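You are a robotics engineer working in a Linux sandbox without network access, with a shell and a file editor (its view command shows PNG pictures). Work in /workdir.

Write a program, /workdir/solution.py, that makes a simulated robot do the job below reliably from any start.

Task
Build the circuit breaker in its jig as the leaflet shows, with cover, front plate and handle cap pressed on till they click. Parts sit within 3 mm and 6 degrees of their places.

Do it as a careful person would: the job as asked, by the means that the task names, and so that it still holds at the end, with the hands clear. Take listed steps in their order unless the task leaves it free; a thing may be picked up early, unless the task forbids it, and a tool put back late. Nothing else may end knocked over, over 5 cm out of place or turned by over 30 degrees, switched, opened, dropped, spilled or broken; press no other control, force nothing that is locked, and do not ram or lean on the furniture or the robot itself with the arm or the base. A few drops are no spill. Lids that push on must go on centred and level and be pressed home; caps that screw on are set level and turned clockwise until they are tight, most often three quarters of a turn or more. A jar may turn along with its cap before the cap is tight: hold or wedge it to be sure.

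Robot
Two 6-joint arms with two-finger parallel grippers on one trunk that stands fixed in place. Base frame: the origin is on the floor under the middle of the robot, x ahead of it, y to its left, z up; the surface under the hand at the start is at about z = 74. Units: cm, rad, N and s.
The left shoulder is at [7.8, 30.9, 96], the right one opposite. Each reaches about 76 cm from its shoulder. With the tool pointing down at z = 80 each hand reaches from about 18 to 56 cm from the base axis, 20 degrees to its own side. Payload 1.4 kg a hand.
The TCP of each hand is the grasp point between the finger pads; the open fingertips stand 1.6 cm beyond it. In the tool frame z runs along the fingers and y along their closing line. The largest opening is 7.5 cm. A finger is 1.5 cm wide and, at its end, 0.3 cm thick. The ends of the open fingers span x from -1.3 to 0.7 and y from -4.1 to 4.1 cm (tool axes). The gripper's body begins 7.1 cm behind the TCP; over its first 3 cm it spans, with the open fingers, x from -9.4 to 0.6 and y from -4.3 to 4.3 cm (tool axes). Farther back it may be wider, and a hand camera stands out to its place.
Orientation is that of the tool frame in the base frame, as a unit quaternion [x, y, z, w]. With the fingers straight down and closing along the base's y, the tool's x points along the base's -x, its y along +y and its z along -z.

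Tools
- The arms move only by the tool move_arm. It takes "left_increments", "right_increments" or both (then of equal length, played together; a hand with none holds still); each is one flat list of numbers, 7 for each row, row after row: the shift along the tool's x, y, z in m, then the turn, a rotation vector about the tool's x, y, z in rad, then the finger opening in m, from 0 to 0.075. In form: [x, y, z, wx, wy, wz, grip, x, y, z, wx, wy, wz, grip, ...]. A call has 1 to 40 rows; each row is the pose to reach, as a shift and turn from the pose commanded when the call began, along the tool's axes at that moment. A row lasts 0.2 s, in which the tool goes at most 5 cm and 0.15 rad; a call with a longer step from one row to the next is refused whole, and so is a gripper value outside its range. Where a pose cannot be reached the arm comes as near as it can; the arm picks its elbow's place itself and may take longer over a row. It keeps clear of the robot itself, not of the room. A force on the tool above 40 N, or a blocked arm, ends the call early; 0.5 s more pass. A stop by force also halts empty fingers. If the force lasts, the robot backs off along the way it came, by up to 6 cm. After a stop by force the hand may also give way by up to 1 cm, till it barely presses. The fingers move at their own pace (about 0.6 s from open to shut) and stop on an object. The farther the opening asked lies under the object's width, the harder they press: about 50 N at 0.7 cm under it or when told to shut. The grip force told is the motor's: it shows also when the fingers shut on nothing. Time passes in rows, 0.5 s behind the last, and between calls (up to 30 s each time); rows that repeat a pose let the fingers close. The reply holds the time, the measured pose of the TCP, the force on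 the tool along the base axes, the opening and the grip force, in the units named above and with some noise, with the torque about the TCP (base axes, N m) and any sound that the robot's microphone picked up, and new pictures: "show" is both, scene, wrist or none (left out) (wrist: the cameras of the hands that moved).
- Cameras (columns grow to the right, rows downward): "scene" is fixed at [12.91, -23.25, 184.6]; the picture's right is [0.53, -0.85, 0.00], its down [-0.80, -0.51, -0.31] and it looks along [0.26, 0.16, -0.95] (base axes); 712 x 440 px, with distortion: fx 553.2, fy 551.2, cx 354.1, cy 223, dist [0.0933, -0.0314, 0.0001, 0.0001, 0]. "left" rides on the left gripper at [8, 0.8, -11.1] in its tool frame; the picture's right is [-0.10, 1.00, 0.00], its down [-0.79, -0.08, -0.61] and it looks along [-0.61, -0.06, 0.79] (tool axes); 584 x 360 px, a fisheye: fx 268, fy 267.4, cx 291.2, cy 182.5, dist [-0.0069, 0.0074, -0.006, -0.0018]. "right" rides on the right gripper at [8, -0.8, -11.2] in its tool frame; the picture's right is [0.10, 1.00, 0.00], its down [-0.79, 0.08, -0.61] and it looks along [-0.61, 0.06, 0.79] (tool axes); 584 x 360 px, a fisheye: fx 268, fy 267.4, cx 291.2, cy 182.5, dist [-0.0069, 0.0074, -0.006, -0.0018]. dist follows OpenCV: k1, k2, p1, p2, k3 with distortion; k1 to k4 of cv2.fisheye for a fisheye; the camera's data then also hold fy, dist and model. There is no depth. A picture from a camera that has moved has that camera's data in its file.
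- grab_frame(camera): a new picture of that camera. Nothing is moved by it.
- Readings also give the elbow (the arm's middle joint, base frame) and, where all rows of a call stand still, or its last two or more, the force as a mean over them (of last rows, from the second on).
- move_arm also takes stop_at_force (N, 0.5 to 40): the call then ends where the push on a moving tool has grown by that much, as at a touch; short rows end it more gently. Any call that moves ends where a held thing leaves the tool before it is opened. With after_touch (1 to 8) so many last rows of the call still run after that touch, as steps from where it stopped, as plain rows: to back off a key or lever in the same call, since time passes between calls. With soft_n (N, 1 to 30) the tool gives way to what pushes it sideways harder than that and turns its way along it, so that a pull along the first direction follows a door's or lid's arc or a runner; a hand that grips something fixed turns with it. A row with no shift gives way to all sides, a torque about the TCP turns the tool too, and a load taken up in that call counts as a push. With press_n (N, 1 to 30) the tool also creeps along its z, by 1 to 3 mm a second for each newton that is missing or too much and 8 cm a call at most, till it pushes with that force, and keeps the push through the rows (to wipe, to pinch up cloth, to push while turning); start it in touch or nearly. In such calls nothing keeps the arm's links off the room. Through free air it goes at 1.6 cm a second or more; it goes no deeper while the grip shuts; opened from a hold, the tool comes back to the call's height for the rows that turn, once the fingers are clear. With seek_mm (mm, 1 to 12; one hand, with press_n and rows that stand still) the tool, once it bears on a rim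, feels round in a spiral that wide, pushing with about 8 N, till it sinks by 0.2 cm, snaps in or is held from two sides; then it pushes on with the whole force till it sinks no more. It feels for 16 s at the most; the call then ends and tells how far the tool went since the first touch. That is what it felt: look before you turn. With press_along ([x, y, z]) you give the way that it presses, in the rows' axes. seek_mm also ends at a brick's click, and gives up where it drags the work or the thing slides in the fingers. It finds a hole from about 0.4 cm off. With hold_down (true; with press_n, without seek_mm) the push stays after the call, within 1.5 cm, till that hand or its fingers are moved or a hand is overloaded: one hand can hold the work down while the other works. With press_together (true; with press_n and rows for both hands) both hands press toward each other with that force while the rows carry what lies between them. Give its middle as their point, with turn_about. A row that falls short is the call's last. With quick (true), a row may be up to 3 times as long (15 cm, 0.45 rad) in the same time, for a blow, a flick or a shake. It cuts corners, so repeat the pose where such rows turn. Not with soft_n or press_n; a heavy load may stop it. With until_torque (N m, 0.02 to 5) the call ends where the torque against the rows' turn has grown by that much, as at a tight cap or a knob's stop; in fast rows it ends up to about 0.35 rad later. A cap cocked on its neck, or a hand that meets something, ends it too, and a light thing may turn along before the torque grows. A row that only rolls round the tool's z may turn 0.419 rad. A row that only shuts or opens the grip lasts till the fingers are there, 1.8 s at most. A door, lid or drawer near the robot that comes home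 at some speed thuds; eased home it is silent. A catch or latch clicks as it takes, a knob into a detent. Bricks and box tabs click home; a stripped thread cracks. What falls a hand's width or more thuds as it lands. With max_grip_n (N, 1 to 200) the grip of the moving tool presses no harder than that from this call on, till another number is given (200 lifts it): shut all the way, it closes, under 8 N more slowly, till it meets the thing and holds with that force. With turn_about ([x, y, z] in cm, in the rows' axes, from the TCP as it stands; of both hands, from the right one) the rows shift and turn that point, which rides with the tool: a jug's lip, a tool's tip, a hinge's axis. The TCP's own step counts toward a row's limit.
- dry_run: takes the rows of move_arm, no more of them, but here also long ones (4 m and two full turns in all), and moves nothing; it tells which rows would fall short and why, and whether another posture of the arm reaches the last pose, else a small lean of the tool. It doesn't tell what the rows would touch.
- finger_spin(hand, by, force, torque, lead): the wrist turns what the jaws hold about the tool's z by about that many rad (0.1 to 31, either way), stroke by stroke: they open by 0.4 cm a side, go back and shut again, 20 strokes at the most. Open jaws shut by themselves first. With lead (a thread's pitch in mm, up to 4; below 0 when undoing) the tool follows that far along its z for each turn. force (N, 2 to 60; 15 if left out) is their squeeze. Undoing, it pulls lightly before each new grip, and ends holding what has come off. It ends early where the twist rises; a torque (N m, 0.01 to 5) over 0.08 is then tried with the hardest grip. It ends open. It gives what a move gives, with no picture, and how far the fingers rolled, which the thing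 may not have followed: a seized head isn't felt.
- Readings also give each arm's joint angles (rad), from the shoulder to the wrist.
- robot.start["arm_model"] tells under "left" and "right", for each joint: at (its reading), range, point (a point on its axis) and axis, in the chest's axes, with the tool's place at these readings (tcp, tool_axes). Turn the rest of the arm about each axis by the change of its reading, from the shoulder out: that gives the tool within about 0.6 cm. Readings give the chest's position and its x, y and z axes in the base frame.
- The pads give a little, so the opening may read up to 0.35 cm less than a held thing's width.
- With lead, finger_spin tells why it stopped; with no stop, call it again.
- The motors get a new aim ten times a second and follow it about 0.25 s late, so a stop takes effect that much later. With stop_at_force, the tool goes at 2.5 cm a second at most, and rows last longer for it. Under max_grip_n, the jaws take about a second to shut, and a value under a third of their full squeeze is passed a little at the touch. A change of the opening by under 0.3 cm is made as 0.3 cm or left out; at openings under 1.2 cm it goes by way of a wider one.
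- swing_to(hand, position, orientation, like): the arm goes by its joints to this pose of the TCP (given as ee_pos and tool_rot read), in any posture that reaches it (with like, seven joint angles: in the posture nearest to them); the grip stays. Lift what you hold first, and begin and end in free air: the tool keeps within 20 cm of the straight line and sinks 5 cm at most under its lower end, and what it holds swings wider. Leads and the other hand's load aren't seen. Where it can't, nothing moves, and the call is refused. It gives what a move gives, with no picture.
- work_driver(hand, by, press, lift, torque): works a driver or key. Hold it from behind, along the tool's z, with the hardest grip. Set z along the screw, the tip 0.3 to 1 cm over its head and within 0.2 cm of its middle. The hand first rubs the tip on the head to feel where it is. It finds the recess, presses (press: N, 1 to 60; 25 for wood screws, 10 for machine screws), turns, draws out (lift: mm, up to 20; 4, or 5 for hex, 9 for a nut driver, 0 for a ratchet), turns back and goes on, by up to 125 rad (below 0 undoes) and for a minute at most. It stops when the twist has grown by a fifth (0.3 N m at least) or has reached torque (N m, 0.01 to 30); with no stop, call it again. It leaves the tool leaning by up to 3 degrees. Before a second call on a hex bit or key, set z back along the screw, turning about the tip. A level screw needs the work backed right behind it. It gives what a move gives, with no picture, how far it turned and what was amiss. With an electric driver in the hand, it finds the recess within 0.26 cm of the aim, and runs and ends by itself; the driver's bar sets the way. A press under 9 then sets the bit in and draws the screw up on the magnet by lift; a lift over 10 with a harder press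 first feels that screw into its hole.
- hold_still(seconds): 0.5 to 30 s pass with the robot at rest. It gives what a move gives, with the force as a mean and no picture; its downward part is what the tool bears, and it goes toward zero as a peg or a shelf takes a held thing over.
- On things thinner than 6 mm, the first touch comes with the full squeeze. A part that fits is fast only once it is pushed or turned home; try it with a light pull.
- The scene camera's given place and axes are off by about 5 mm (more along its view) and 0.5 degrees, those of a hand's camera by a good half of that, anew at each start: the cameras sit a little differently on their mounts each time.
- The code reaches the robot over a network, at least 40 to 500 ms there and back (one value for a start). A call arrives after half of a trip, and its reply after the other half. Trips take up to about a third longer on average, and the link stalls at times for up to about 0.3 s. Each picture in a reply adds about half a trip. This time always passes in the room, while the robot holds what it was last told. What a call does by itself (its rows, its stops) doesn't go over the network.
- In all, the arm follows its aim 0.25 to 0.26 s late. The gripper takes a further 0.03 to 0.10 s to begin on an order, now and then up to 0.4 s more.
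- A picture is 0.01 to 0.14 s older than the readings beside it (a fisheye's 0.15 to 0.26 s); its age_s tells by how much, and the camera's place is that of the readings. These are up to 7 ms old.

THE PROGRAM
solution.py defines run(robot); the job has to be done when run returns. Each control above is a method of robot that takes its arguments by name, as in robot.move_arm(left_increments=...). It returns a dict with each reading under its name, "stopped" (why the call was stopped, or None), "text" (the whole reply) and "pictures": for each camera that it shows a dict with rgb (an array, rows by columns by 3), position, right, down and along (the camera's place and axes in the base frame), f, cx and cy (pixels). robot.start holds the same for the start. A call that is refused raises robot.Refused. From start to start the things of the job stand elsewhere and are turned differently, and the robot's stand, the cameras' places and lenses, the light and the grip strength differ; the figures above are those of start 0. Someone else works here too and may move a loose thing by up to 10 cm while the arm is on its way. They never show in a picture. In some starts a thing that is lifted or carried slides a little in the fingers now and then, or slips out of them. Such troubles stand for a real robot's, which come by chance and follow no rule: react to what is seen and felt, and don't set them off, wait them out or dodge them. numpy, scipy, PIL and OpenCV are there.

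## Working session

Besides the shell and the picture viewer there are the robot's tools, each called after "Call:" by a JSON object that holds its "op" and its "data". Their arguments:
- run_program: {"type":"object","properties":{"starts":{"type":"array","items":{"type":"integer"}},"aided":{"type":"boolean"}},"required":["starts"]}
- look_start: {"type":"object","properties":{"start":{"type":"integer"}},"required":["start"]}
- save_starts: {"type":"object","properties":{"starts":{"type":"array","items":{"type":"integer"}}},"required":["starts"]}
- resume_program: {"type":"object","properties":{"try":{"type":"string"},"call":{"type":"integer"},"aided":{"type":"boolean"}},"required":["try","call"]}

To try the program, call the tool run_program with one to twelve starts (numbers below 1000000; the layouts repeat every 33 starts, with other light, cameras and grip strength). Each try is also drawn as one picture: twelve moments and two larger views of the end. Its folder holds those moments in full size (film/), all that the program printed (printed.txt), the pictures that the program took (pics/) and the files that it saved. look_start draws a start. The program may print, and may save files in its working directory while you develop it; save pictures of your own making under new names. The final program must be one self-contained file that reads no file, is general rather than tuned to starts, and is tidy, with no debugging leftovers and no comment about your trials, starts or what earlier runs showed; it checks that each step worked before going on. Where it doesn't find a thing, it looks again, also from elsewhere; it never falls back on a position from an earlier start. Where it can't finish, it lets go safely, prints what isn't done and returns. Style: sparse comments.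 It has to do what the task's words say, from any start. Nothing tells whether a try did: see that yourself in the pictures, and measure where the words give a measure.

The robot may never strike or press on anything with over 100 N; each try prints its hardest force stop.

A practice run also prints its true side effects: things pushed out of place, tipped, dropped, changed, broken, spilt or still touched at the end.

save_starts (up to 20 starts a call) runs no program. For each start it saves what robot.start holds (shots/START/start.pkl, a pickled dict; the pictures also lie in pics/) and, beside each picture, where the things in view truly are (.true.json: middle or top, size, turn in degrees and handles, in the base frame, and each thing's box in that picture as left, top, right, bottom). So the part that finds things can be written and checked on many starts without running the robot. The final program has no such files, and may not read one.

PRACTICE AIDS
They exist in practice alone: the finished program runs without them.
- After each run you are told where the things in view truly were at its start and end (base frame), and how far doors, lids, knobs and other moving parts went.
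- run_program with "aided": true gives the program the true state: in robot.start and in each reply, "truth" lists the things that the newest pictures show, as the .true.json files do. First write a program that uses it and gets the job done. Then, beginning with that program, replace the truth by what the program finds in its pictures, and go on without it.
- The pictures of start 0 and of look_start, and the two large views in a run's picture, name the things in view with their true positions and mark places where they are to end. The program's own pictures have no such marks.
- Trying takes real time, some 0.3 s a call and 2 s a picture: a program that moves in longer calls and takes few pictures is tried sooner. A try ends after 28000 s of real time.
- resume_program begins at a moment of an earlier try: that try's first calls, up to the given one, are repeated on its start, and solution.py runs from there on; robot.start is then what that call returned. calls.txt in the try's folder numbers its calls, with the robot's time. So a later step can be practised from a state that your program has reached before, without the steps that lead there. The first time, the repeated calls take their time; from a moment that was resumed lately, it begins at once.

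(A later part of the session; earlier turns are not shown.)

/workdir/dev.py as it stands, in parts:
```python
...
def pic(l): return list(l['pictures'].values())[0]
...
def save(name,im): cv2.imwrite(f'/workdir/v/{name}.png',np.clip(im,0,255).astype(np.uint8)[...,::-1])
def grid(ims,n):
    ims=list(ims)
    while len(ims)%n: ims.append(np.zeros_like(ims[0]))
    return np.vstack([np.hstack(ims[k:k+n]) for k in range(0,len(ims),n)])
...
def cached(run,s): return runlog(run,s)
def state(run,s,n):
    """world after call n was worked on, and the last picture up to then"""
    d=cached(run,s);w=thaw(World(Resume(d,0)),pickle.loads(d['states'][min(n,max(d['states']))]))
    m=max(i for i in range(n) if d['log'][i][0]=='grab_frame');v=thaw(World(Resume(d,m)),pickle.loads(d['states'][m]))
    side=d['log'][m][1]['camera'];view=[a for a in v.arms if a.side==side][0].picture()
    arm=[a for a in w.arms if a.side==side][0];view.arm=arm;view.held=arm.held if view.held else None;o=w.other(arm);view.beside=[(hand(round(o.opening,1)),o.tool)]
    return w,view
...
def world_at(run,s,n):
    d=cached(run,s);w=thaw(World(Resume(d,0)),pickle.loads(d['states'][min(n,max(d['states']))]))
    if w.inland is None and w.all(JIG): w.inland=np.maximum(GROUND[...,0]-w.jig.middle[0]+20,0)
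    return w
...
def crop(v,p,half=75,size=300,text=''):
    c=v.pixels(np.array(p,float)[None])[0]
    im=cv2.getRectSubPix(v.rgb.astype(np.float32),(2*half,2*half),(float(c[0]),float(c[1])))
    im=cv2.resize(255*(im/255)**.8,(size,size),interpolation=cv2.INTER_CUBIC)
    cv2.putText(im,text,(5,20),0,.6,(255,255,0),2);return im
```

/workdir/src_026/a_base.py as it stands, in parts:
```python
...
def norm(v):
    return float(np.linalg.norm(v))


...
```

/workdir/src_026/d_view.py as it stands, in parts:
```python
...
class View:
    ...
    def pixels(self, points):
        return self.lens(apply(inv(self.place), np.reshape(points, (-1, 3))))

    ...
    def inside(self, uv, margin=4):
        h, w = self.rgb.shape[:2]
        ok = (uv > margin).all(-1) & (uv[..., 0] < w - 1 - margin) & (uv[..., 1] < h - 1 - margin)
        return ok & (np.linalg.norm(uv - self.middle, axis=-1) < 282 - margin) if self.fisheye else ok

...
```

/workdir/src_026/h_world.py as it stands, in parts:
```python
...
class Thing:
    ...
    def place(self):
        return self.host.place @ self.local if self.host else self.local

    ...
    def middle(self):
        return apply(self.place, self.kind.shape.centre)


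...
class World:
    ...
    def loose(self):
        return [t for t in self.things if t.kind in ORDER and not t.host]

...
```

```bash
cd /workdir && for s in 4 7; do echo == $s; grep -n "TROUBLE\|DROPPED\|GAVE\|stray\|looked\|^[0-9]* toggle" runs/026_start$s/say.txt | cut -d: -f2- | cut -c1-200 | awk '/DROPPED toggle/{f=1} f{print} /GAVE UP toggle/{exit}' | head -40; done; cat t49.py
```

```text
== 4
463 DROPPED toggle mechanism 13 14 [44.27 -5.59 86.33]
463 TROUBLE the toggle mechanism was dropped
469    looked; missing []
482 TROUBLE the toggle mechanism is not in its place
489    looked; missing ['toggle mechanism']
513    looked; missing ['toggle mechanism']
513 TROUBLE no toggle mechanism is to be seen
537    looked; missing ['toggle mechanism']
537 TROUBLE no toggle mechanism is to be seen
561    looked; missing ['toggle mechanism']
561 TROUBLE no toggle mechanism is to be seen
585    looked; missing ['toggle mechanism']
585 TROUBLE no toggle mechanism is to be seen
609    looked; missing ['toggle mechanism']
609 TROUBLE no toggle mechanism is to be seen
633    looked; missing ['toggle mechanism']
633 TROUBLE no toggle mechanism is to be seen
657    looked; missing ['toggle mechanism']
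657 TROUBLE no toggle mechanism is to be seen
657 GAVE UP toggle mechanism no toggle mechanism is to be seen
== 7
503 DROPPED toggle mechanism 4 11 [ 59.08 -14.87  82.97]
503 TROUBLE the toggle mechanism was dropped
509    looked; missing []
520    astray toggle mechanism 0.92 [60.67 -6.99 77.72] [0. 0. 1.] | 0.79 [60.87 -6.55 77.72] [0. 0. 1.] | 0.18 [59.95 -6.61 77.72] [0. 0. 1.] | 0.18 [58.28 -5.72 79.31] [0.02 0.1  1.  ] | 0.16 [58.15
527 toggle mechanism [-0.28  0.    1.31] togg [61. -7.] Ry35/35=3.0
536 TROUBLE the toggle mechanism slipped out of the fingers
543    stray toggle mechanism 0.50 291 [59.61 -9.38 76.43] [-0.38  0.75 -0.54]
543    looked; missing []
554    astray toggle mechanism 1.13 [59.49 -9.47 76.42] [-0.4   0.74 -0.55] | 0.92 [59.49 -9.45 76.43] [ 0.4  -0.74 -0.54] | -0.29 [67.37 -6.43 77.12] [-0.44  0.82 -0.37] | -0.36 [65.45 -9.5  78.55] [
557 TROUBLE it cannot be taken hold of where it lies
563    stray toggle mechanism 0.50 336 [59.61 -9.47 76.45] [-0.39  0.75 -0.54]
563    looked; missing []
574    astray toggle mechanism 1.12 [59.5  -9.46 76.4 ] [-0.4   0.74 -0.55] | 0.92 [59.49 -9.45 76.44] [ 0.41 -0.74 -0.54] | 1.00 [58.94 -9.02 76.83] [-0.39  0.75 -0.54] | 0.62 [59.71 -9.85 76.78] [ 0
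579 TROUBLE it cannot be taken hold of where it lies
585    stray toggle mechanism 0.51 355 [59.56 -9.41 76.41] [-0.38  0.75 -0.53]
585    looked; missing []
596    astray toggle mechanism 1.14 [59.49 -9.47 76.43] [-0.4   0.74 -0.55] | 0.95 [59.49 -9.47 76.45] [ 0.4  -0.74 -0.54] | -0.39 [65.45 -9.65 78.54] [0.46 0.83 0.31] | 1.00 [59.08 -9.1  76.88] [-0.4
599 TROUBLE it cannot be taken hold of where it lies
605    stray toggle mechanism 0.50 351 [59.64 -9.48 76.42] [-0.39  0.74 -0.54]
605    looked; missing []
616    astray toggle mechanism 1.15 [59.45 -9.5  76.48] [-0.39  0.74 -0.55] | 0.95 [59.48 -9.49 76.48] [ 0.4  -0.74 -0.54] | 0.98 [58.97 -9.03 76.92] [-0.42  0.74 -0.53] | -0.37 [65.4  -9.74 78.6 ] [0
619 TROUBLE it cannot be taken hold of where it lies
625    stray toggle mechanism 0.55 377 [59.57 -9.42 76.44] [-0.38  0.75 -0.53]
625    looked; missing []
636    astray toggle mechanism 1.15 [59.5  -9.49 76.42] [-0.39  0.74 -0.55] | 0.91 [59.49 -9.48 76.43] [ 0.4  -0.74 -0.54] | -0.39 [65.47 -9.76 78.54] [0.47 0.83 0.29] | 0.10 [67.53 -6.45 77.13] [-0.5
639 TROUBLE it cannot be taken hold of where it lies
645    stray toggle mechanism 0.51 357 [59.63 -9.47 76.46] [-0.38  0.75 -0.54]
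645    looked; missing []
656    astray toggle mechanism 1.14 [59.44 -9.48 76.45] [-0.39  0.74 -0.55] | 0.92 [59.47 -9.47 76.45] [ 0.4  -0.74 -0.54] | -0.38 [65.41 -9.67 78.59] [0.46 0.83 0.31] | -0.35 [65.32 -9.67 78.63] [-0.
659 TROUBLE it cannot be taken hold of where it lies
665    stray toggle mechanism 0.55 370 [59.56 -9.41 76.44] [-0.38  0.76 -0.53]
665    looked; missing []
676    astray toggle mechanism 1.13 [59.52 -9.5  76.42] [-0.39  0.74 -0.55] | 0.93 [59.53 -9.51 76.44] [ 0.4  -0.74 -0.54] | 0.61 [59.78 -9.8  76.74] [ 0.59 -0.74 -0.32] | 0.91 [59.02 -8.99 77.01] [-0
679 TROUBLE it cannot be taken hold of where it lies
679 GAVE UP toggle mechanism it cannot be taken hold of where it lies
import dev;dev.LOUD=False
from dev import *
import time
dev.say=print
def views_at(run,s,ns): return [state(run,s,n)[1] for n in ns]
w=world_at(25,110,412);print([k.name for k in missing(w)])
V=views_at(25,110,(414,416,418));t0=time.time()
w.things=[t for t in w.things if t.kind is not TOGGLE]
print(detect_stray(w,V,TOGGLE,[np.array((38,-20,74.))]),time.time()-t0);w.things.pop()
detect_missing(w,V,[np.array((38,-20,74.))],TOGGLE);th=w.all(TOGGLE)[0];print(th.astray,th.place[2])
V=views_at(25,110,(420,422,424,426));V0=list(V);w.look=lambda *a:[V.pop(0)] if V else []
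examine_stray(w,th);print(time.time()-t0)
V+=V0;examine(w,th)
print(describe(w,plan_move(w,[th],TOGGLE.seats[0])))
```

```bash
cd /workdir && cat src/c_parts.py | sed -n 1,157p
```

```text
# ---------------------------------------------------------------- the kit
# Parts are given as they stand in the breaker: x away from the robot, y to the left, z from their foot.

TABLE, POLE = 74.0, 3.4
SLOTS = (-3.9, -1.3, 1.3, 3.9)
POLES = [(0, k * POLE, 0) for k in (-1, 0, 1)]


def bolt(x, y, z):
    return [peg('steel', (x, y, z), 0.67, 0.08, sides=12), peg('hole', (x, y, z), 0.48, 0.54, sides=6)]


def lug(inner, outer):
    return [box('steel', inner, outer, -1, 1, 0.35, 3.2), peg('hole', ((inner + outer) / 2, 0, 3.3), 0.29, 0.02, sides=6),
            peg('hole', (outer - 0.01, 0, 1.4), 0.71, 0.02, axis=0, sides=10)]


def jig_solids():
    quarter = bolt(7.9, 7.3, 0.81) + [
        box('steel', 6.79, 9.11, 5.41, 6.12, 0.81, 2.04), box('steel', 8.41, 9.11, 3.89, 5.41, 0.81, 2.04),
        box('black', 0.7, 6.95, 1.6, 1.8, 1.31, 3.62), box('black', 7.03, 7.22, 1.21, 2.19, 1.31, 3.62),
        box('black', 7.22, 8.25, 1.21, 1.4, 1.31, 3.62), box('black', 7.22, 8.25, 2, 2.19, 1.31, 3.62),
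        box('black', 2.2, 2.34, 4.62, 4.98, 1.31, 3.62), box('black', 8, 8.25, 2.19, 4.98, 0.81, 1.92)]
    half = [box('black', -8.25, 8.25, 4.98, 5.25, 0.81, 3.62), box('black', -0.7, 0.7, 1.6, 1.8, 1.31, 2.36)]
    for x in (-6.19, -2.83, 3.22, 6.18):
        half += [box('black', x - 0.07, x + 0.07, y0, y1, 1.31, 3.62) for y0, y1 in ((1.24, 2.16), (4.64, 4.98))]
    return (mirrored(mirrored(quarter, 0) + half) + mirrored([box('black', 8, 8.25, -1.21, 1.21, 0.81, 1.92)], 0)
            + spread([patch('board', -5.61, -3.4, -0.81, 0.81, 1.31)], POLES)
            + [box('board', -9.46, 9.46, -8.32, 8.32, 0, 0.81), box('black', -8.24, 8.24, -5.24, 5.24, 0.81, 1.31),
               box('black', 2.09, 2.31, -4.98, 4.98, 1.31, 1.8)])


def cover_solids():
    half = [box('white', -1.57, 1.57, 4.58, 5.26, 0.85, 3.63), box('white', -1.57, 1.57, 0.8, 2.26, 0.85, 3.63),
            box('grey', -1.57, 1.57, 2.26, 4.58, 2.2, 2.4), box('black', -1.2, 1.2, 0.8, 1.68, 3.63, 5.13)]
    end = [box('white', 1.57, 6.31, -5.26, 5.26, 0.85, 3.63), box('black', 1.2, 1.78, -1.68, 1.68, 3.63, 5.13)]
    vents = [patch('hole', x - 0.12, x + 0.12, -1.09, 1.09, 3.63) for x in (3.8, 4.4, 5, 5.6)]
    tabs = mirrored(mirrored([box('white', 1.35, 2.1, 4.65, 4.9, 0, 0.85)], 0))
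    return (mirrored(half) + mirrored(end, 0) + spread(vents, POLES) + tabs
            + [patch('orange', -5.81, -3.31, 1.01, 4.41, 3.63)])


class Kind:
    """What a thing looks like, where it belongs and how it may be held.

    seats: places in the jig. holds: (closing axes, reluctance, bounds of the block that is held).
    gates: (height over the seat at which it meets a guide, play along x, play along y). drop: how far it may slide in
    by itself. host: the part that it goes onto. twins: (axis, angles) of the turns after which it looks much the same.
    """

    def __init__(self, name, solids, marker, count=1, seats=(), holds=(), gates=(), drop=0.0, turns=(0,), host=None,
                 clicks=False, twins=None, label=None):
        self.name, self.shape, self.marker, self.count = name, Shape(solids), PAINTS.index(marker), count
        self.seats = [pose(s[:3]) @ turn(EZ, s[3] if len(s) > 3 else 0) for s in seats]
        self.holds, self.gates, self.drop, self.host, self.clicks, self.label = holds, np.array(gates), drop, host, clicks, label
        self.turns, middle = [turn(EZ, a) for a in turns], pose(self.shape.centre)
        self.twins = twins and np.array([middle @ turn(twins[0], a) @ inv(middle) for a in twins[1]])
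        bounds = np.array([(v.min(0), v.max(0)) for v in self.shape.solids])
        bulk = np.ptp(bounds, axis=1).prod(1)
        self.balance = bulk @ bounds.mean(1) / bulk.sum()
        faces = np.unique(ConvexHull(self.shape.points).equations.round(4), axis=0)
        heights = -faces[:, :3] @ self.balance - faces[:, 3]
        stable = (heights[:, None] * (faces[:, :3] @ faces[:, :3].T) <= heights + 1e-3).all(1)
        self.rests = [np.eye(4)]
        for face in faces[stable & (heights < 1.5 * self.balance[2])]:
            if all(rest[2, :3] @ face[:3] > -0.95 for rest in self.rests):
                axis = np.cross(EZ, face[:3]) if face[2] < 0.999 else EY
                self.rests.append(pose((0, 0, -face[3]), rot(axis / norm(axis) * np.arccos(-face[2]))))


JIG = Kind('jig', jig_solids(), 'board')
RACK_SOLIDS = [box('navy', -6.5, 6.5, -2.2, 2.2, 0, 0.5)] + mirrored(bolt(5.67, 0, 0.5), 0) + spread(
    mirrored([box('navy', 0.24, 0.55, -1.6, 1.6, 0.5, 2)], 0), [(x, 0, 0) for x in SLOTS])
RACK = Kind('rack', RACK_SOLIDS, 'navy', seats=[(x, 0, 0.5, 90) for x in SLOTS])
FULL_RACK = Kind('rack', RACK_SOLIDS + [box('grey', x - 0.14, x + 0.14, -2.75, 2.75, 0.5, 6.1) for x in SLOTS], 'navy')
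CONTACT = Kind('fixed contact', lug(1.27, 2.75) + [
    box('copper', -2.75, 2.75, -1.01, 1.01, 0, 0.35), box('steel', -2.47, -1.85, -0.37, 0.37, 0.35, 0.51)],
    'copper', 3, [(5.16, y, 1.31) for y in (0, POLE, -POLE)],
    [('xyz', 0, 1.27, 2.75, -1, 1, 0, 3.2)], [(2.31, 0.6, 0.22), (0.55, 0.1, 0.12)], drop=0.1)
SPLITTER = Kind('splitter pack', mirrored([
    box('red', -1.29, 1.29, 1.29, 1.51, 0, 3.95), box('steel', -1.12, -0.02, 0.65, 1.29, 3.8, 3.9),
    box('stack', -1.12, -0.02, 0.65, 1.29, 0.2, 3.8)]) + [
    box('red', 1.2, 1.29, -1.29, 1.29, 0, 3.75), box('steel', -0.02, 1.26, -1.29, 1.29, 3.8, 3.9),
    box('stack', -0.02, 1.2, -1.29, 1.29, 0.2, 3.8)],
    'red', 3, [(4.7, y, 1.8) for y in (0, POLE, -POLE)],
    [('yz', 0, -1.29, 1.29, -1.51, 1.51, 0, 3.95), ('x', 0.2, -1.29, 1.29, 0.65, 1.51, 0, 3.9),
     ('x', 0.2, -1.29, 1.29, -1.51, -0.65, 0, 3.9)], [(1.82, 0.11, 0.11)], drop=1.15)
TRIP = Kind('trip unit', lug(-0.97, -2.45) + mirrored([box('brown', -0.53, 2.45, 1.3, 1.51, 0, 4.25)]) + [
    box('steel', -0.36, 2.45, -1.3, 1.3, 4.1, 4.25), peg('blue', (1.36, 0, 4.25), 0.53, 0.06, sides=10),
    box('brown', 2.25, 2.45, -1.3, 1.3, 0, 1.15), box('brown', -0.53, 2.25, -1.3, 1.3, 0, 0.3),
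    box('copper', -2.45, -0.53, -1, 1, 0, 0.35),
    box('hole', -0.2, 2.2, -1.3, 1.3, 0.35, 4.1), box('stack', 2.2, 2.3, -0.8, 0.8, 1.15, 4.1)],
    'brown', 3, [(-5.46, y, 1.31) for y in (0, POLE, -POLE)],
    [('yz', 0, -0.53, 2.45, -1.51, 1.51, 0, 4.25), ('x', 0.5, -0.53, 2.45, -1.51, 1.51, 0, 4.25),
     ('y', 0.3, -2.45, -0.97, -1, 1, 0, 3.2)], [(2.31, 0.12, 0.11), (0.55, 0.12, 0.12)], drop=1.3)
CROSSBAR = Kind('contact crossbar', spread([
    box('cream', -2.65, -0.67, -1.08, 1.08, 0, 2.5), patch('copper', -2.36, -0.67, -0.34, 0.34, 2.5),
    box('copper', -0.67, 2.64, -0.4, 0.4, 0.45, 1.17)], POLES) + [box('cream', -2.27, -1.05, -4.88, 4.88, 0.1, 1.32)],
    'cream', 1, [(1.66, 0, 2.28)], [('xyz', 0, -2.65, -0.67, y - 1.08, y + 1.08, 0, 2.5) for _, y, _ in POLES],
    [(3, 0.38, 0.2), (1.24, 0.1, 0.1)], drop=0.4)
TOGGLE = Kind('toggle mechanism', mirrored([
    box('mirror', -2.14, -0.4, 1.21, 1.48, 0, 4.55), box('mirror', 0.96, 2.14, 1.21, 1.48, 0, 4.55),
    box('mirror', -0.4, 0.96, 1.21, 1.48, 2.3, 4.55), box('hole', -1.7, 1.82, 0.41, 1.21, 3.8, 4.54)]) + [
    box('mirror', 0, 0.52, -0.39, 0.39, 4.55, 7.45), box('steel', -2.07, 2.04, -0.4, 0.4, 4.25, 4.56),
    box('brass', -2.04, -1.74, -1.21, 1.21, 4, 4.3), box('brass', 1.8, 2.1, -1.21, 1.21, 4, 4.3)],
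    'hole', 1, [(-0.28, 0, 1.31)], [('y', 0, -2.14, 2.14, -1.48, 1.48, 2.3, 4.55), ('xy', 1, 0, 0.52, -0.39, 0.39, 4.55, 7.45)],
    [(4.25, 0.55, 0.5), (3.47, 1, 0.13), (2.3, 0.1, 0.11)], drop=0.4, twins=(EZ, (0, 180)))
COVER = Kind('cover', cover_solids(), 'orange', 1, [(0, 0, 2.77)], [('xy', 0, -1.78, 1.78, -1.68, 1.68, 3.63, 5.13)],
             [(2.1, 0.12, 0.15), (0.9, 0.1, 0.1)], clicks=True)
CLOSED = Shape(jig_solids() + spread(cover_solids(), [COVER.seats[0][:3, 3]]))
TERMINALS = [peg('brass', (x, y, 2.15), 0.22, 0.03, sides=6) for x in (-1.02, 1.02) for y in (-0.6, 0, 0.6)]
ALARM, SHUNT = (
    Kind(name, [box(paint, -1.5, 1.5, -1.1, 1.1, 0, 2.15)] + TERMINALS, paint, 1, [(0, y, 5.17)],
         [('xyz', 0, -1.5, 1.5, -1.1, 1.1, 0, 2.15)], [(1.23, 0.09, 0.09)], drop=0.6, host=COVER, twins=(EZ, (0, 180)), label=label)
    for name, paint, y, label in (('alarm switch', 'yellow', 3.42, ('AL', 1.15)), ('shunt release', 'blue', -3.42, ('SHT', 1.5))))
PLATE = Kind('front plate', mirrored([
    box('slate', -2.7, 2.7, 1.8, 5.03, 1.17, 1.37), box('slate', -2.7, 2.7, 4.83, 5.03, 0, 1.17)]) + mirrored([
    box('slate', 2.5, 2.7, -4.83, 4.83, 0, 1.17), box('slate', 1.88, 2.7, -1.8, 1.8, 1.17, 1.37)], 0) + [
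    patch('orange', -2.68, -2.07, -4.9, 4.9, 1.37)],
    'orange', 1, [(0, 0, 6.4)], [('x', 0, -2.7, 2.7, -5.03, 5.03, 0, 1.37)], [(0.95, 0.5, 0.25), (0.4, 0.1, 0.1)],
    host=COVER, clicks=True)
CAP = Kind('handle cap', [box('red', -0.65, 0.65, -1.09, 1.09, 0, 2.18)], 'red', 1, [(-0.02, 0, 7.9)],
           [('xyz', 0, -0.65, 0.65, -1.09, 1.09, 0, 2.18)], [(0.86, 0.08, 0.08)], turns=(0, 180), host=TOGGLE, clicks=True,
           twins=(EX, (0, 90, 180, 270)))
BARRIER = Kind('phase barrier', [box('grey', -2.75, -1.96, -0.25, 0.25, 0, 5.6), box('grey', -1.96, 2.75, -0.14, 0.14, 0, 5.6)],
               'grey', 4, [(10.03, -1.7, 1.31), (10.03, 1.7, 1.31), (-10.03, 1.7, 1.31, 180), (-10.03, -1.7, 1.31, 180)],
               [('y', 0, -1.96, 2.75, -0.14, 0.14, 0, 5.6)], [(2.31, 0.12, 0.08)], twins=(EY, (0, 90, 180, 270)))
SQUARE = Shape([box('grey', -2.75, 2.75, -0.16, 0.16, 0, 5.6)], plain=True)
CAPSIZE = pose(2 * BARRIER.shape.centre * EZ) @ turn(EX, 180)
LEAFLET = Kind('leaflet', [('paper', apply(turn(EY, -60), box('paper', 0, 29.7, -21, 21, -0.3, 0)[1]))], 'paper')
STAND = Shape([box('paper', x, 19, -21, 21, 0, min(1.73 * x + 1, 26)) for x in np.arange(0, 15, 0.5)], step=99)
ORDER = [CONTACT, SPLITTER, TRIP, CROSSBAR, TOGGLE, COVER, ALARM, SHUNT, PLATE, CAP, BARRIER]
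SWELL = dict(zip(ORDER + [RACK], [(-2, 22), (-5, 11), (0, -14), (14, 14), (14, 9), (9, 13), (-10, -3), (-5, -7), (0, 0), (15, 24),
                                  (10, 10), (10, 10)]))


def swell(kind, sight):
    """How much larger than it is a thing shows along that line of sight; SWELL has it in thousandths, from the side and from above."""
    return np.interp(abs(sight[2]) / norm(sight), (0.35, 0.85), SWELL.get(kind, (0, 0))) / 1000


SECTIONS = np.array([(-6.1, 0.48, -6.92, 0.34, 2.48), (-4.73, 0.51, -5.78, 0.26, 2.44),  # z, both x, both y of a finger
                     (-0.61, 0.59, -2.34, 0.02, 0.66), (1.63, 0.63, -0.47, 0, 0.31)])


def finger_at(z):
    return [np.interp(z, SECTIONS[:, 0], column) for column in SECTIONS.T[1:]]


def finger_solids(opening, paint):
    rings = [[(x, opening / 2 + y, s[0]) for x in s[1:3] for y in s[3:]] for s in SECTIONS]
    return mirrored([(paint, np.array(a + b)) for a, b in zip(rings, rings[1:])])


PALM = [box('finger', -9.4, 0.8, -5, 5, -10, -6.1), box('finger', -7.6, -1.2, -3.2, 3.2, -26, -10)]
```

```bash
cd /workdir && ./py <<'E'
import dev;dev.LOUD=False
from dev import *
d=cached(26,4)
ims=[]
for n in range(464,514):
    if d['log'][n-1][0]=='grab_frame':
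        w,v=state(26,4,n);p=np.array([45,-18.8,75.5])
        if v.inside(v.pixels(p[None]))[0] and norm(v.place[:3,3]-p)<45: ims.append(crop(v,p,45,240,'%d'%n))
ims=ims[:8]
for n in (545,547,549,551):
    w,v=state(26,7,n+0) if cached(26,7)['log'][n-1][0]=='grab_frame' else state(26,7,n+1)
    ims.append(crop(v,(59.5,-9.5,76.4),70,240,'7:%d'%n))
save('a',grid(ims,4))
w=world_at(26,4,489)
print([(t.kind.name,t.middle.round(1)) for t in w.loose()])
E
```

```text
[('cover', array([ 37.9, -21.8,  76.6])), ('handle cap', array([30.9, 29.8, 74.6])), ('alarm switch', array([ 53.3, -46.1,  75.1])), ('shunt release', array([ 57.9, -31.7,  75.1])), ('front plate', array([ 30.1, -35.8,  74.7]))]
```

View /workdir/v/a.png

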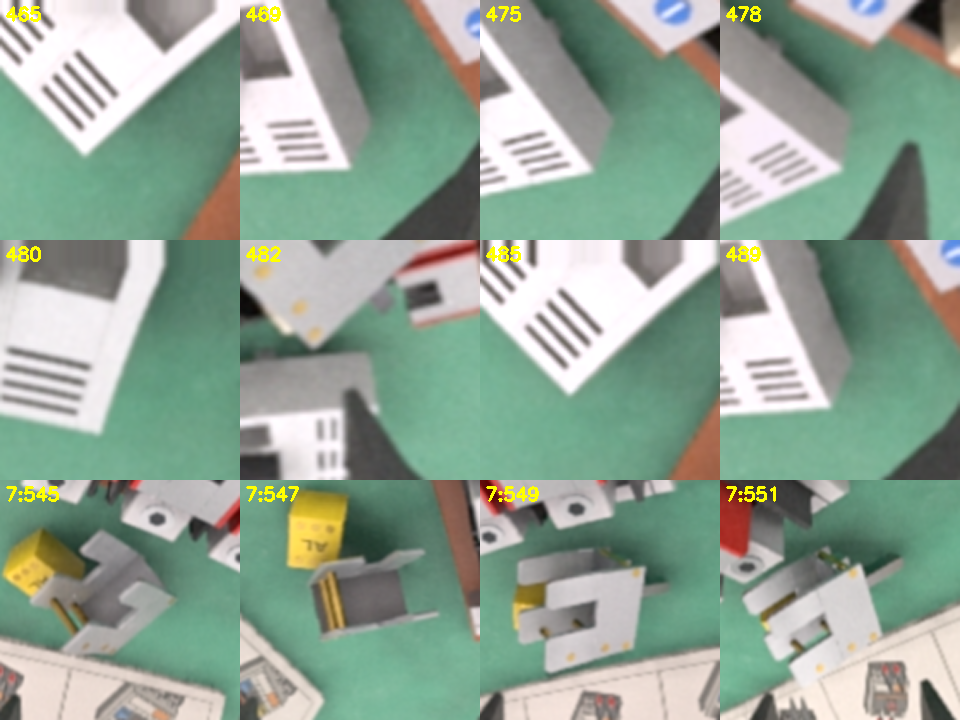

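```bash
cd /workdir && ./py <<'E'
import dev;dev.LOUD=False
from dev import *
d=cached(26,4)
ims=[]
for n in (465,469,482,485,489,511):
    while d['log'][n-1][0]!='grab_frame': n+=1
    r=d['log'][n-1][2];im=pic(r)['rgb'].copy();cv2.putText(im,str(n),(5,20),0,.6,(255,255,0),2);ims.append(im)
    print(n,[(t['name'],t['centre']) for t in r.get('truth',[]) if 'togg' in t['name']])
save('a',grid(ims,2))
E
```

```text
465 [('toggle mechanism', [47.2, -4.8, 79.9])]
469 [('toggle mechanism', [47.2, -4.8, 79.9])]
482 [('toggle mechanism', [47.2, -4.8, 79.9])]
485 [('toggle mechanism', [47.2, -4.8, 79.9])]
489 [('toggle mechanism', [47.2, -4.8, 79.9])]
513 [('toggle mechanism', [47.2, -4.8, 79.9])]
```

View /workdir/v/a.png

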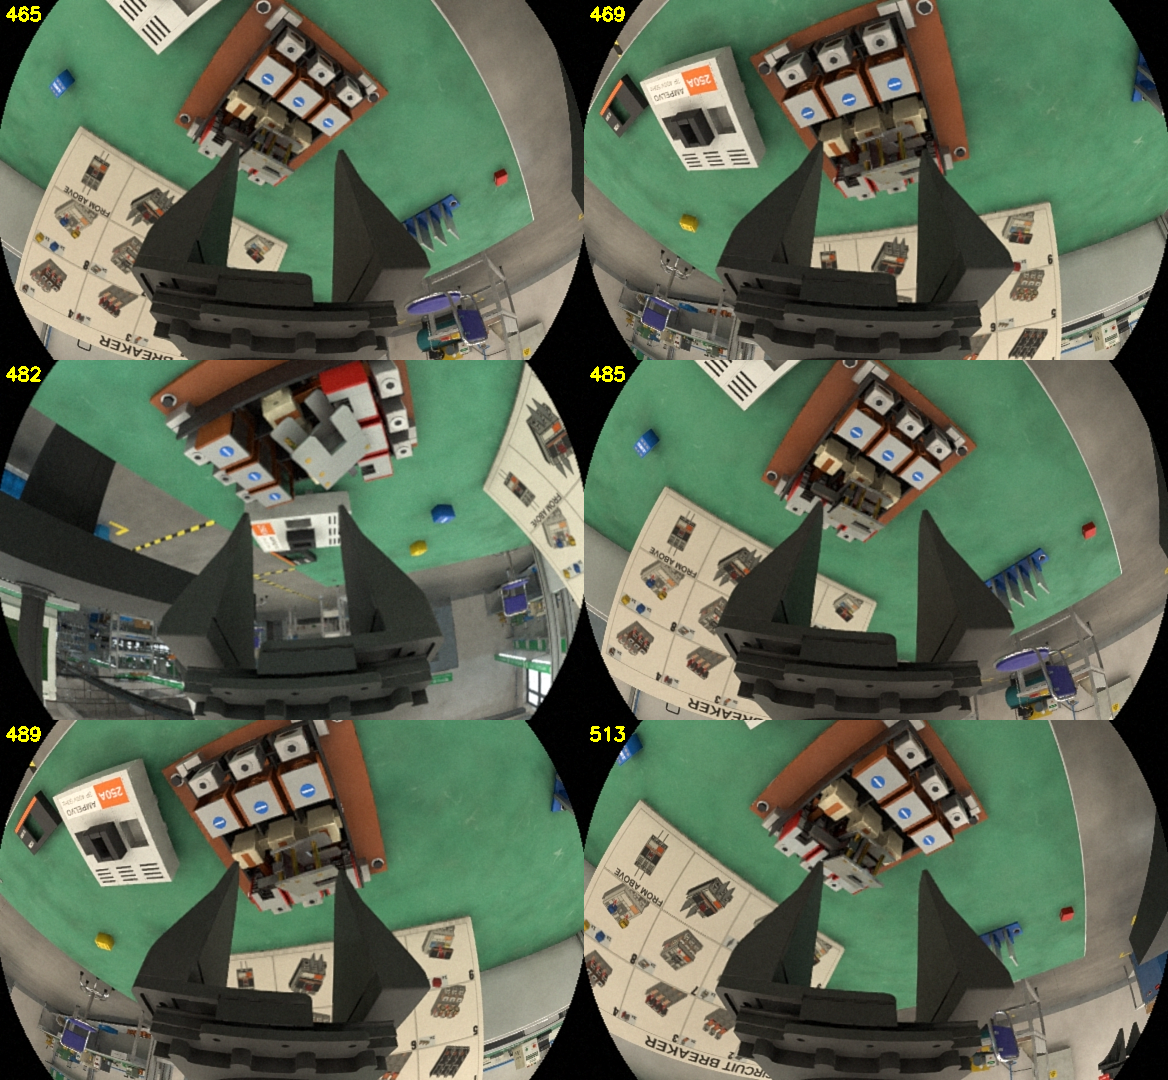

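```bash
cd /workdir && show(){ grep "TROUBLE\|DROPPED\|GAVE\|stray\|looked\|^[0-9]* [a-z]* \?[a-z]* \[\|examine" runs/026_start$1/say.txt | awk -v a=$2 -v b=$3 '$1>=a && $1<=b' | cut -c1-150; }; grep "GAVE" runs/026_start*/say.txt | cut -c1-150; echo; grep -n "DROPPED" runs/026_start{1,3,9,14}/say.txt | cut -c1-120
```

```text
runs/026_start1/say.txt:139 GAVE UP fixed contact its place cannot be reached
runs/026_start11/say.txt:122 GAVE UP fixed contact the fixed contact lies askew in the jig, out of reach of the fingers
runs/026_start11/say.txt:122 GAVE UP fixed contact the fixed contact lies askew in the jig, out of reach of the fingers
runs/026_start14/say.txt:212 GAVE UP trip unit the trip unit lies askew in the jig, out of reach of the fingers
runs/026_start14/say.txt:212 GAVE UP trip unit the trip unit lies askew in the jig, out of reach of the fingers
runs/026_start19/say.txt:991 GAVE UP phase barrier the left hand does not get where it should
runs/026_start19/say.txt:1015 GAVE UP phase barrier a move was refused: row 1 steps farther than a row can; nothing moved
runs/026_start3/say.txt:792 GAVE UP contact crossbar a part cannot be brought to its place
runs/026_start4/say.txt:657 GAVE UP toggle mechanism no toggle mechanism is to be seen
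runs/026_start4/say.txt:888 GAVE UP alarm switch the alarm switch lies askew in the jig, out of reach of the fingers
runs/026_start7/say.txt:679 GAVE UP toggle mechanism it cannot be taken hold of where it lies
runs/026_start7/say.txt:1111 GAVE UP handle cap the spot for the handle cap is not free
runs/026_start9/say.txt:478 GAVE UP trip unit the trip unit lies askew in the jig, out of reach of the fingers
runs/026_start9/say.txt:478 GAVE UP trip unit the trip unit lies askew in the jig, out of reach of the fingers

runs/026_start1/say.txt:226:263 DROPPED splitter pack 4 16 [47.83 -3.27 86.2 ]
runs/026_start1/say.txt:407:450 DROPPED splitter pack 6 14 [42.02  7.36 85.57]
runs/026_start1/say.txt:453:506 DROPPED splitter pack 6 15 [34.16 14.25 78.99]
runs/026_start1/say.txt:586:680 DROPPED trip unit 9 16 [ 47.49 -19.11  87.07]
runs/026_start1/say.txt:742:834 DROPPED cover 8 11 [ 44.58 -18.33  90.98]
runs/026_start1/say.txt:790:894 DROPPED alarm switch 7 17 [ 33.32 -22.1   88.68]
runs/026_start1/say.txt:854:967 DROPPED shunt release 8 9 [ 43.42 -36.39  81.46]
runs/026_start1/say.txt:926:1035 DROPPED handle cap 4 8 [37.7   8.51 81.77]
runs/026_start1/say.txt:1019:1144 DROPPED phase barrier 8 18 [50.1   5.41 87.28]
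runs/026_start1/say.txt:1096:1231 DROPPED phase barrier 6 18 [46.49  7.06 82.58]
runs/026_start3/say.txt:9:49 DROPPED fixed contact 9 25 [ 51.44 -31.14  83.49]
runs/026_start3/say.txt:132:160 DROPPED splitter pack 8 11 [ 47.12 -16.58  84.67]
runs/026_start3/say.txt:296:342 DROPPED splitter pack 11 17 [41.82 -1.75 81.21]
runs/026_start3/say.txt:340:396 DROPPED trip unit 14 19 [ 37.59 -23.34  85.91]
runs/026_start3/say.txt:409:467 DROPPED trip unit 8 20 [ 44.93 -28.32  87.12]
runs/026_start3/say.txt:442:506 DROPPED contact crossbar 7 10 [ 38.56 -16.37  85.48]
runs/026_start3/say.txt:652:804 DROPPED toggle mechanism 7 31 [31.55  6.3  88.74]
runs/026_start3/say.txt:838:974 DROPPED cover 6 14 [36.91 -5.85 89.92]
runs/026_start3/say.txt:881:1023 DROPPED alarm switch 6 13 [ 56.57 -38.09  82.45]
runs/026_start3/say.txt:940:1088 DROPPED shunt release 6 22 [ 32.03 -56.73  87.1 ]
runs/026_start3/say.txt:977:1129 DROPPED front plate 4 14 [ 31.84 -46.95  86.08]
runs/026_start3/say.txt:1041:1203 DROPPED handle cap 4 12 [34.07 -7.45 86.61]
runs/026_start3/say.txt:1130:1291 DROPPED phase barrier 13 41 [39.71  7.15 87.56]
runs/026_start3/say.txt:1179:1362 DROPPED phase barrier 17 19 [30.98  2.68 87.28]
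runs/026_start9/say.txt:9:48 DROPPED fixed contact 11 13 [32.64  0.98 82.89]
runs/026_start9/say.txt:56:106 DROPPED fixed contact 7 11 [47.23 -0.06 84.74]
runs/026_start9/say.txt:93:148 DROPPED fixed contact 5 14 [54.43  1.17 81.41]
runs/026_start9/say.txt:172:245 DROPPED splitter pack 7 17 [46.96 26.91 88.32]
runs/026_start9/say.txt:219:301 DROPPED splitter pack 6 11 [46.03 -0.91 85.44]
runs/026_start9/say.txt:285:373 DROPPED trip unit 12 15 [42.27 -3.96 86.7 ]
runs/026_start14/say.txt:31:66 DROPPED fixed contact 4 20 [26.81 -6.83 84.37]
runs/026_start14/say.txt:174:192 DROPPED trip unit 19 21 [ 35.3  -12.25  87.33]
```

```bash
cd /workdir && show(){ grep "TROUBLE\|DROPPED\|GAVE\|stray\|looked\|^[0-9]* [a-z]* \?[a-z]* \[\|examine" runs/026_start$1/say.txt | awk -v a=$2 -v b=$3 '$1>=a && $1<=b' | cut -c1-170; echo; }; show 3 506 792; show 9 245 372; show 7 930 1111 | head -40
```

```text
506 DROPPED contact crossbar 7 10 [ 38.56 -16.37  85.48]
506 TROUBLE the contact crossbar was dropped
512    looked; missing []
521 TROUBLE the contact crossbar is not in its place
528    looked; missing []
538    astray contact crossbar 1.03 [23.95 -8.51 75.26] [-0.  0. -1.] | 0.50 [23.76 -8.53 76.06] [ 0.25 -0.01  0.97] | -0.47 [ 25.29 -11.18  76.69] [-0.97  0.22 -0.06] | 
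538 contact crossbar [44.25 34.25 76.51] cont [24. -9.] Lx0/0>[44. 34.]=25.0
552 contact crossbar [35.75 34.   76.51] cont [44. 34.] Lx0/0>[36. 34.]=25.0
565 contact crossbar [32.25 26.75 76.51] cont [36. 34.] Lx0/0>[32. 27.]=25.0
578 contact crossbar [35.75 34.   76.51] cont [32. 27.] Lx0/0>[36. 34.]=25.0
591 contact crossbar [44.25 34.25 76.51] cont [36. 34.] Lx0/0>[44. 34.]=25.0
604 contact crossbar [35.75 34.   76.51] cont [44. 34.] Lx0/0>[36. 34.]=25.0
617 contact crossbar [29.75  3.5  76.51] cont [36. 34.] Lx0/0>[30.  4.]=25.0
631 contact crossbar [44.25 34.25 76.51] cont [30.  3.] Lx0/0>[44. 34.]=25.0
636 TROUBLE the fingers do not get down round the contact crossbar
642    looked; missing []
652    astray contact crossbar 1.70 [29.95  3.59 75.26] [-0.  0. -1.] | 1.05 [29.94  3.6  75.91] [ 0.24 -0.    0.97] | 0.45 [30.35  3.35 76.61] [0.58 0.07 0.81] | 0.31 [2
652 contact crossbar [52.25 33.75 76.51] cont [30.  4.] Lx0/0>[52. 34.]=25.3
658 TROUBLE the fingers do not get down round the contact crossbar
664    looked; missing []
674    astray contact crossbar 1.69 [29.92  3.54 75.26] [-0.  0. -1.] | 1.05 [29.95  3.56 75.88] [ 0.23 -0.    0.97] | 0.83 [29.94  3.57 76.46] [-0.04  0.01  1.  ] | 0.40
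674 contact crossbar [35.75 34.   76.51] cont [30.  4.] Lx0/0>[36. 34.]=25.6
680 TROUBLE the fingers do not get down round the contact crossbar
686    looked; missing []
696    astray contact crossbar 1.68 [29.97  3.53 75.26] [-0.  0. -1.] | 1.05 [29.97  3.52 75.88] [ 0.23 -0.    0.97] | 0.70 [30.1   3.34 76.18] [ 0.42 -0.04  0.91] | 0.34
696 contact crossbar [40.25 27.25 76.51] cont [30.  4.] Lx0/0>[40. 27.]=25.9
710 contact crossbar [29.75  3.5  76.51] cont [40. 27.] Lx10/10>[30.  3.]=25.5
723 contact crossbar [52.25 33.75 76.51] cont [30.  4.] Lx10/10>[52. 34.]=25.6
737 contact crossbar [36.5  -1.   76.51] cont [52. 34.] Lx10/10>[37. -1.]=25.5
747 TROUBLE the spot for the contact crossbar is not free
754    looked; missing []
762 contact crossbar [44.25 34.25 76.51] cont [36. 34.] Lx10/10>[44. 34.]=25.5
775 contact crossbar [35.75 34.   76.51] cont [44. 34.] Lx10/10>[36. 34.]=25.5
792 GAVE UP contact crossbar a part cannot be brought to its place

245 DROPPED splitter pack 7 17 [46.96 26.91 88.32]
245 TROUBLE the splitter pack was dropped
251    looked; missing []
261    astray splitter pack 1.49 [42.68 37.61 75.51] [0. 1. 0.] | 1.48 [42.67 37.52 75.51] [ 0. -1.  0.] | 1.33 [42.73 37.58 75.51] [ 0. -1.  0.] | 1.29 [42.7  37.54 75.5
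261 splitter pack [4.7 3.4 1.8] spli [44. 20.] Lx30/30d0.1=3.5
278 splitter pack [40.    9.75 74.37] spli [43. 37.] Lx40/36>[40. 10.]=5.6
291 splitter pack [ 4.7 -3.4  1.8] spli [40.  9.] Rx20/20d0.1=2.7
301 DROPPED splitter pack 6 11 [46.03 -0.91 85.44]
301 TROUBLE the splitter pack was dropped
307    looked; missing []
318    astray splitter pack 1.84 [37.58  5.45 75.74] [0.97 0.   0.24] | 1.80 [37.57  5.44 75.75] [ 0.96 -0.   -0.27] | 1.25 [37.38  5.24 75.74] [-0.03 -0.93  0.35] | 1.22
318 splitter pack [ 47.25 -29.5   74.31] spli [38.  5.] Ry36/26>[ 47. -30.]=4.5
332 splitter pack [ 4.7 -3.4  1.8] spli [ 47. -30.] Rx0/0d0.3=2.3
348 trip unit [-5.46  0.    1.31] trip [ 45. -37.] Ry0/0=0.7
365 trip unit [-5.46  3.4   1.31] trip [ 54. -34.] Ry10/10d1.0=2.6

930    astray handle cap 2.15 [ 35.65 -26.26  74.65] [-1.  0.  0.] | 2.15 [ 35.65 -26.26  74.65] [1. 0. 0.] | 2.15 [ 35.65 -26.26  74.65] [-1.  0.  0.] | 2.15 [ 35.65 -26
932    examine handle cap [-0.5  0.  -0.5  0. ]
934    examine handle cap [-0.5  0.  -0.5  2.5]
934 handle cap [ 40.   -25.    74.16] hand [ 36. -26.] Ry45/31>[ 40. -25.]=3.3
947 handle cap [-0.02  0.    7.9 ] hand [ 40. -25.] Rx0/0=0.7
1014 TROUBLE the handle cap does not go in
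1018 TROUBLE the spot for the handle cap is not free
1022 TROUBLE the right hand does not get where it should
1029    looked; missing []
1038 handle cap [-0.02  0.    7.9 ] hand [ 37. -35.] Rx10/10=1.0
1105 TROUBLE the handle cap does not go in
1111 TROUBLE the spot for the handle cap is not free
1111 GAVE UP handle cap the spot for the handle cap is not free
```

```bash
cd /workdir && ./py <<'E'
import dev;dev.LOUD=False
from dev import *
d=cached(26,9)
ims=[]
def add(a,b,p,k=4):
    c=0
    for n in range(a,b):
        if d['log'][n-1][0]=='grab_frame' and c<k:
            w,v=state(26,9,n)
            if v.inside(v.pixels(np.array([p])))[0]: ims.append(crop(v,p,50,300,'%d'%n));c+=1
add(252,262,(42.7,37.6,75.5));add(308,319,(37.58,5.45,75.74));add(262,268,(44,20,76.),1);add(279,284,(42.7,37.6,75.5),1);add(292,297,(40,9,76.),1);add(333,338,(47,-30,76.),1)
save('a',grid(ims,4))
E
```

```text
(no output)
```

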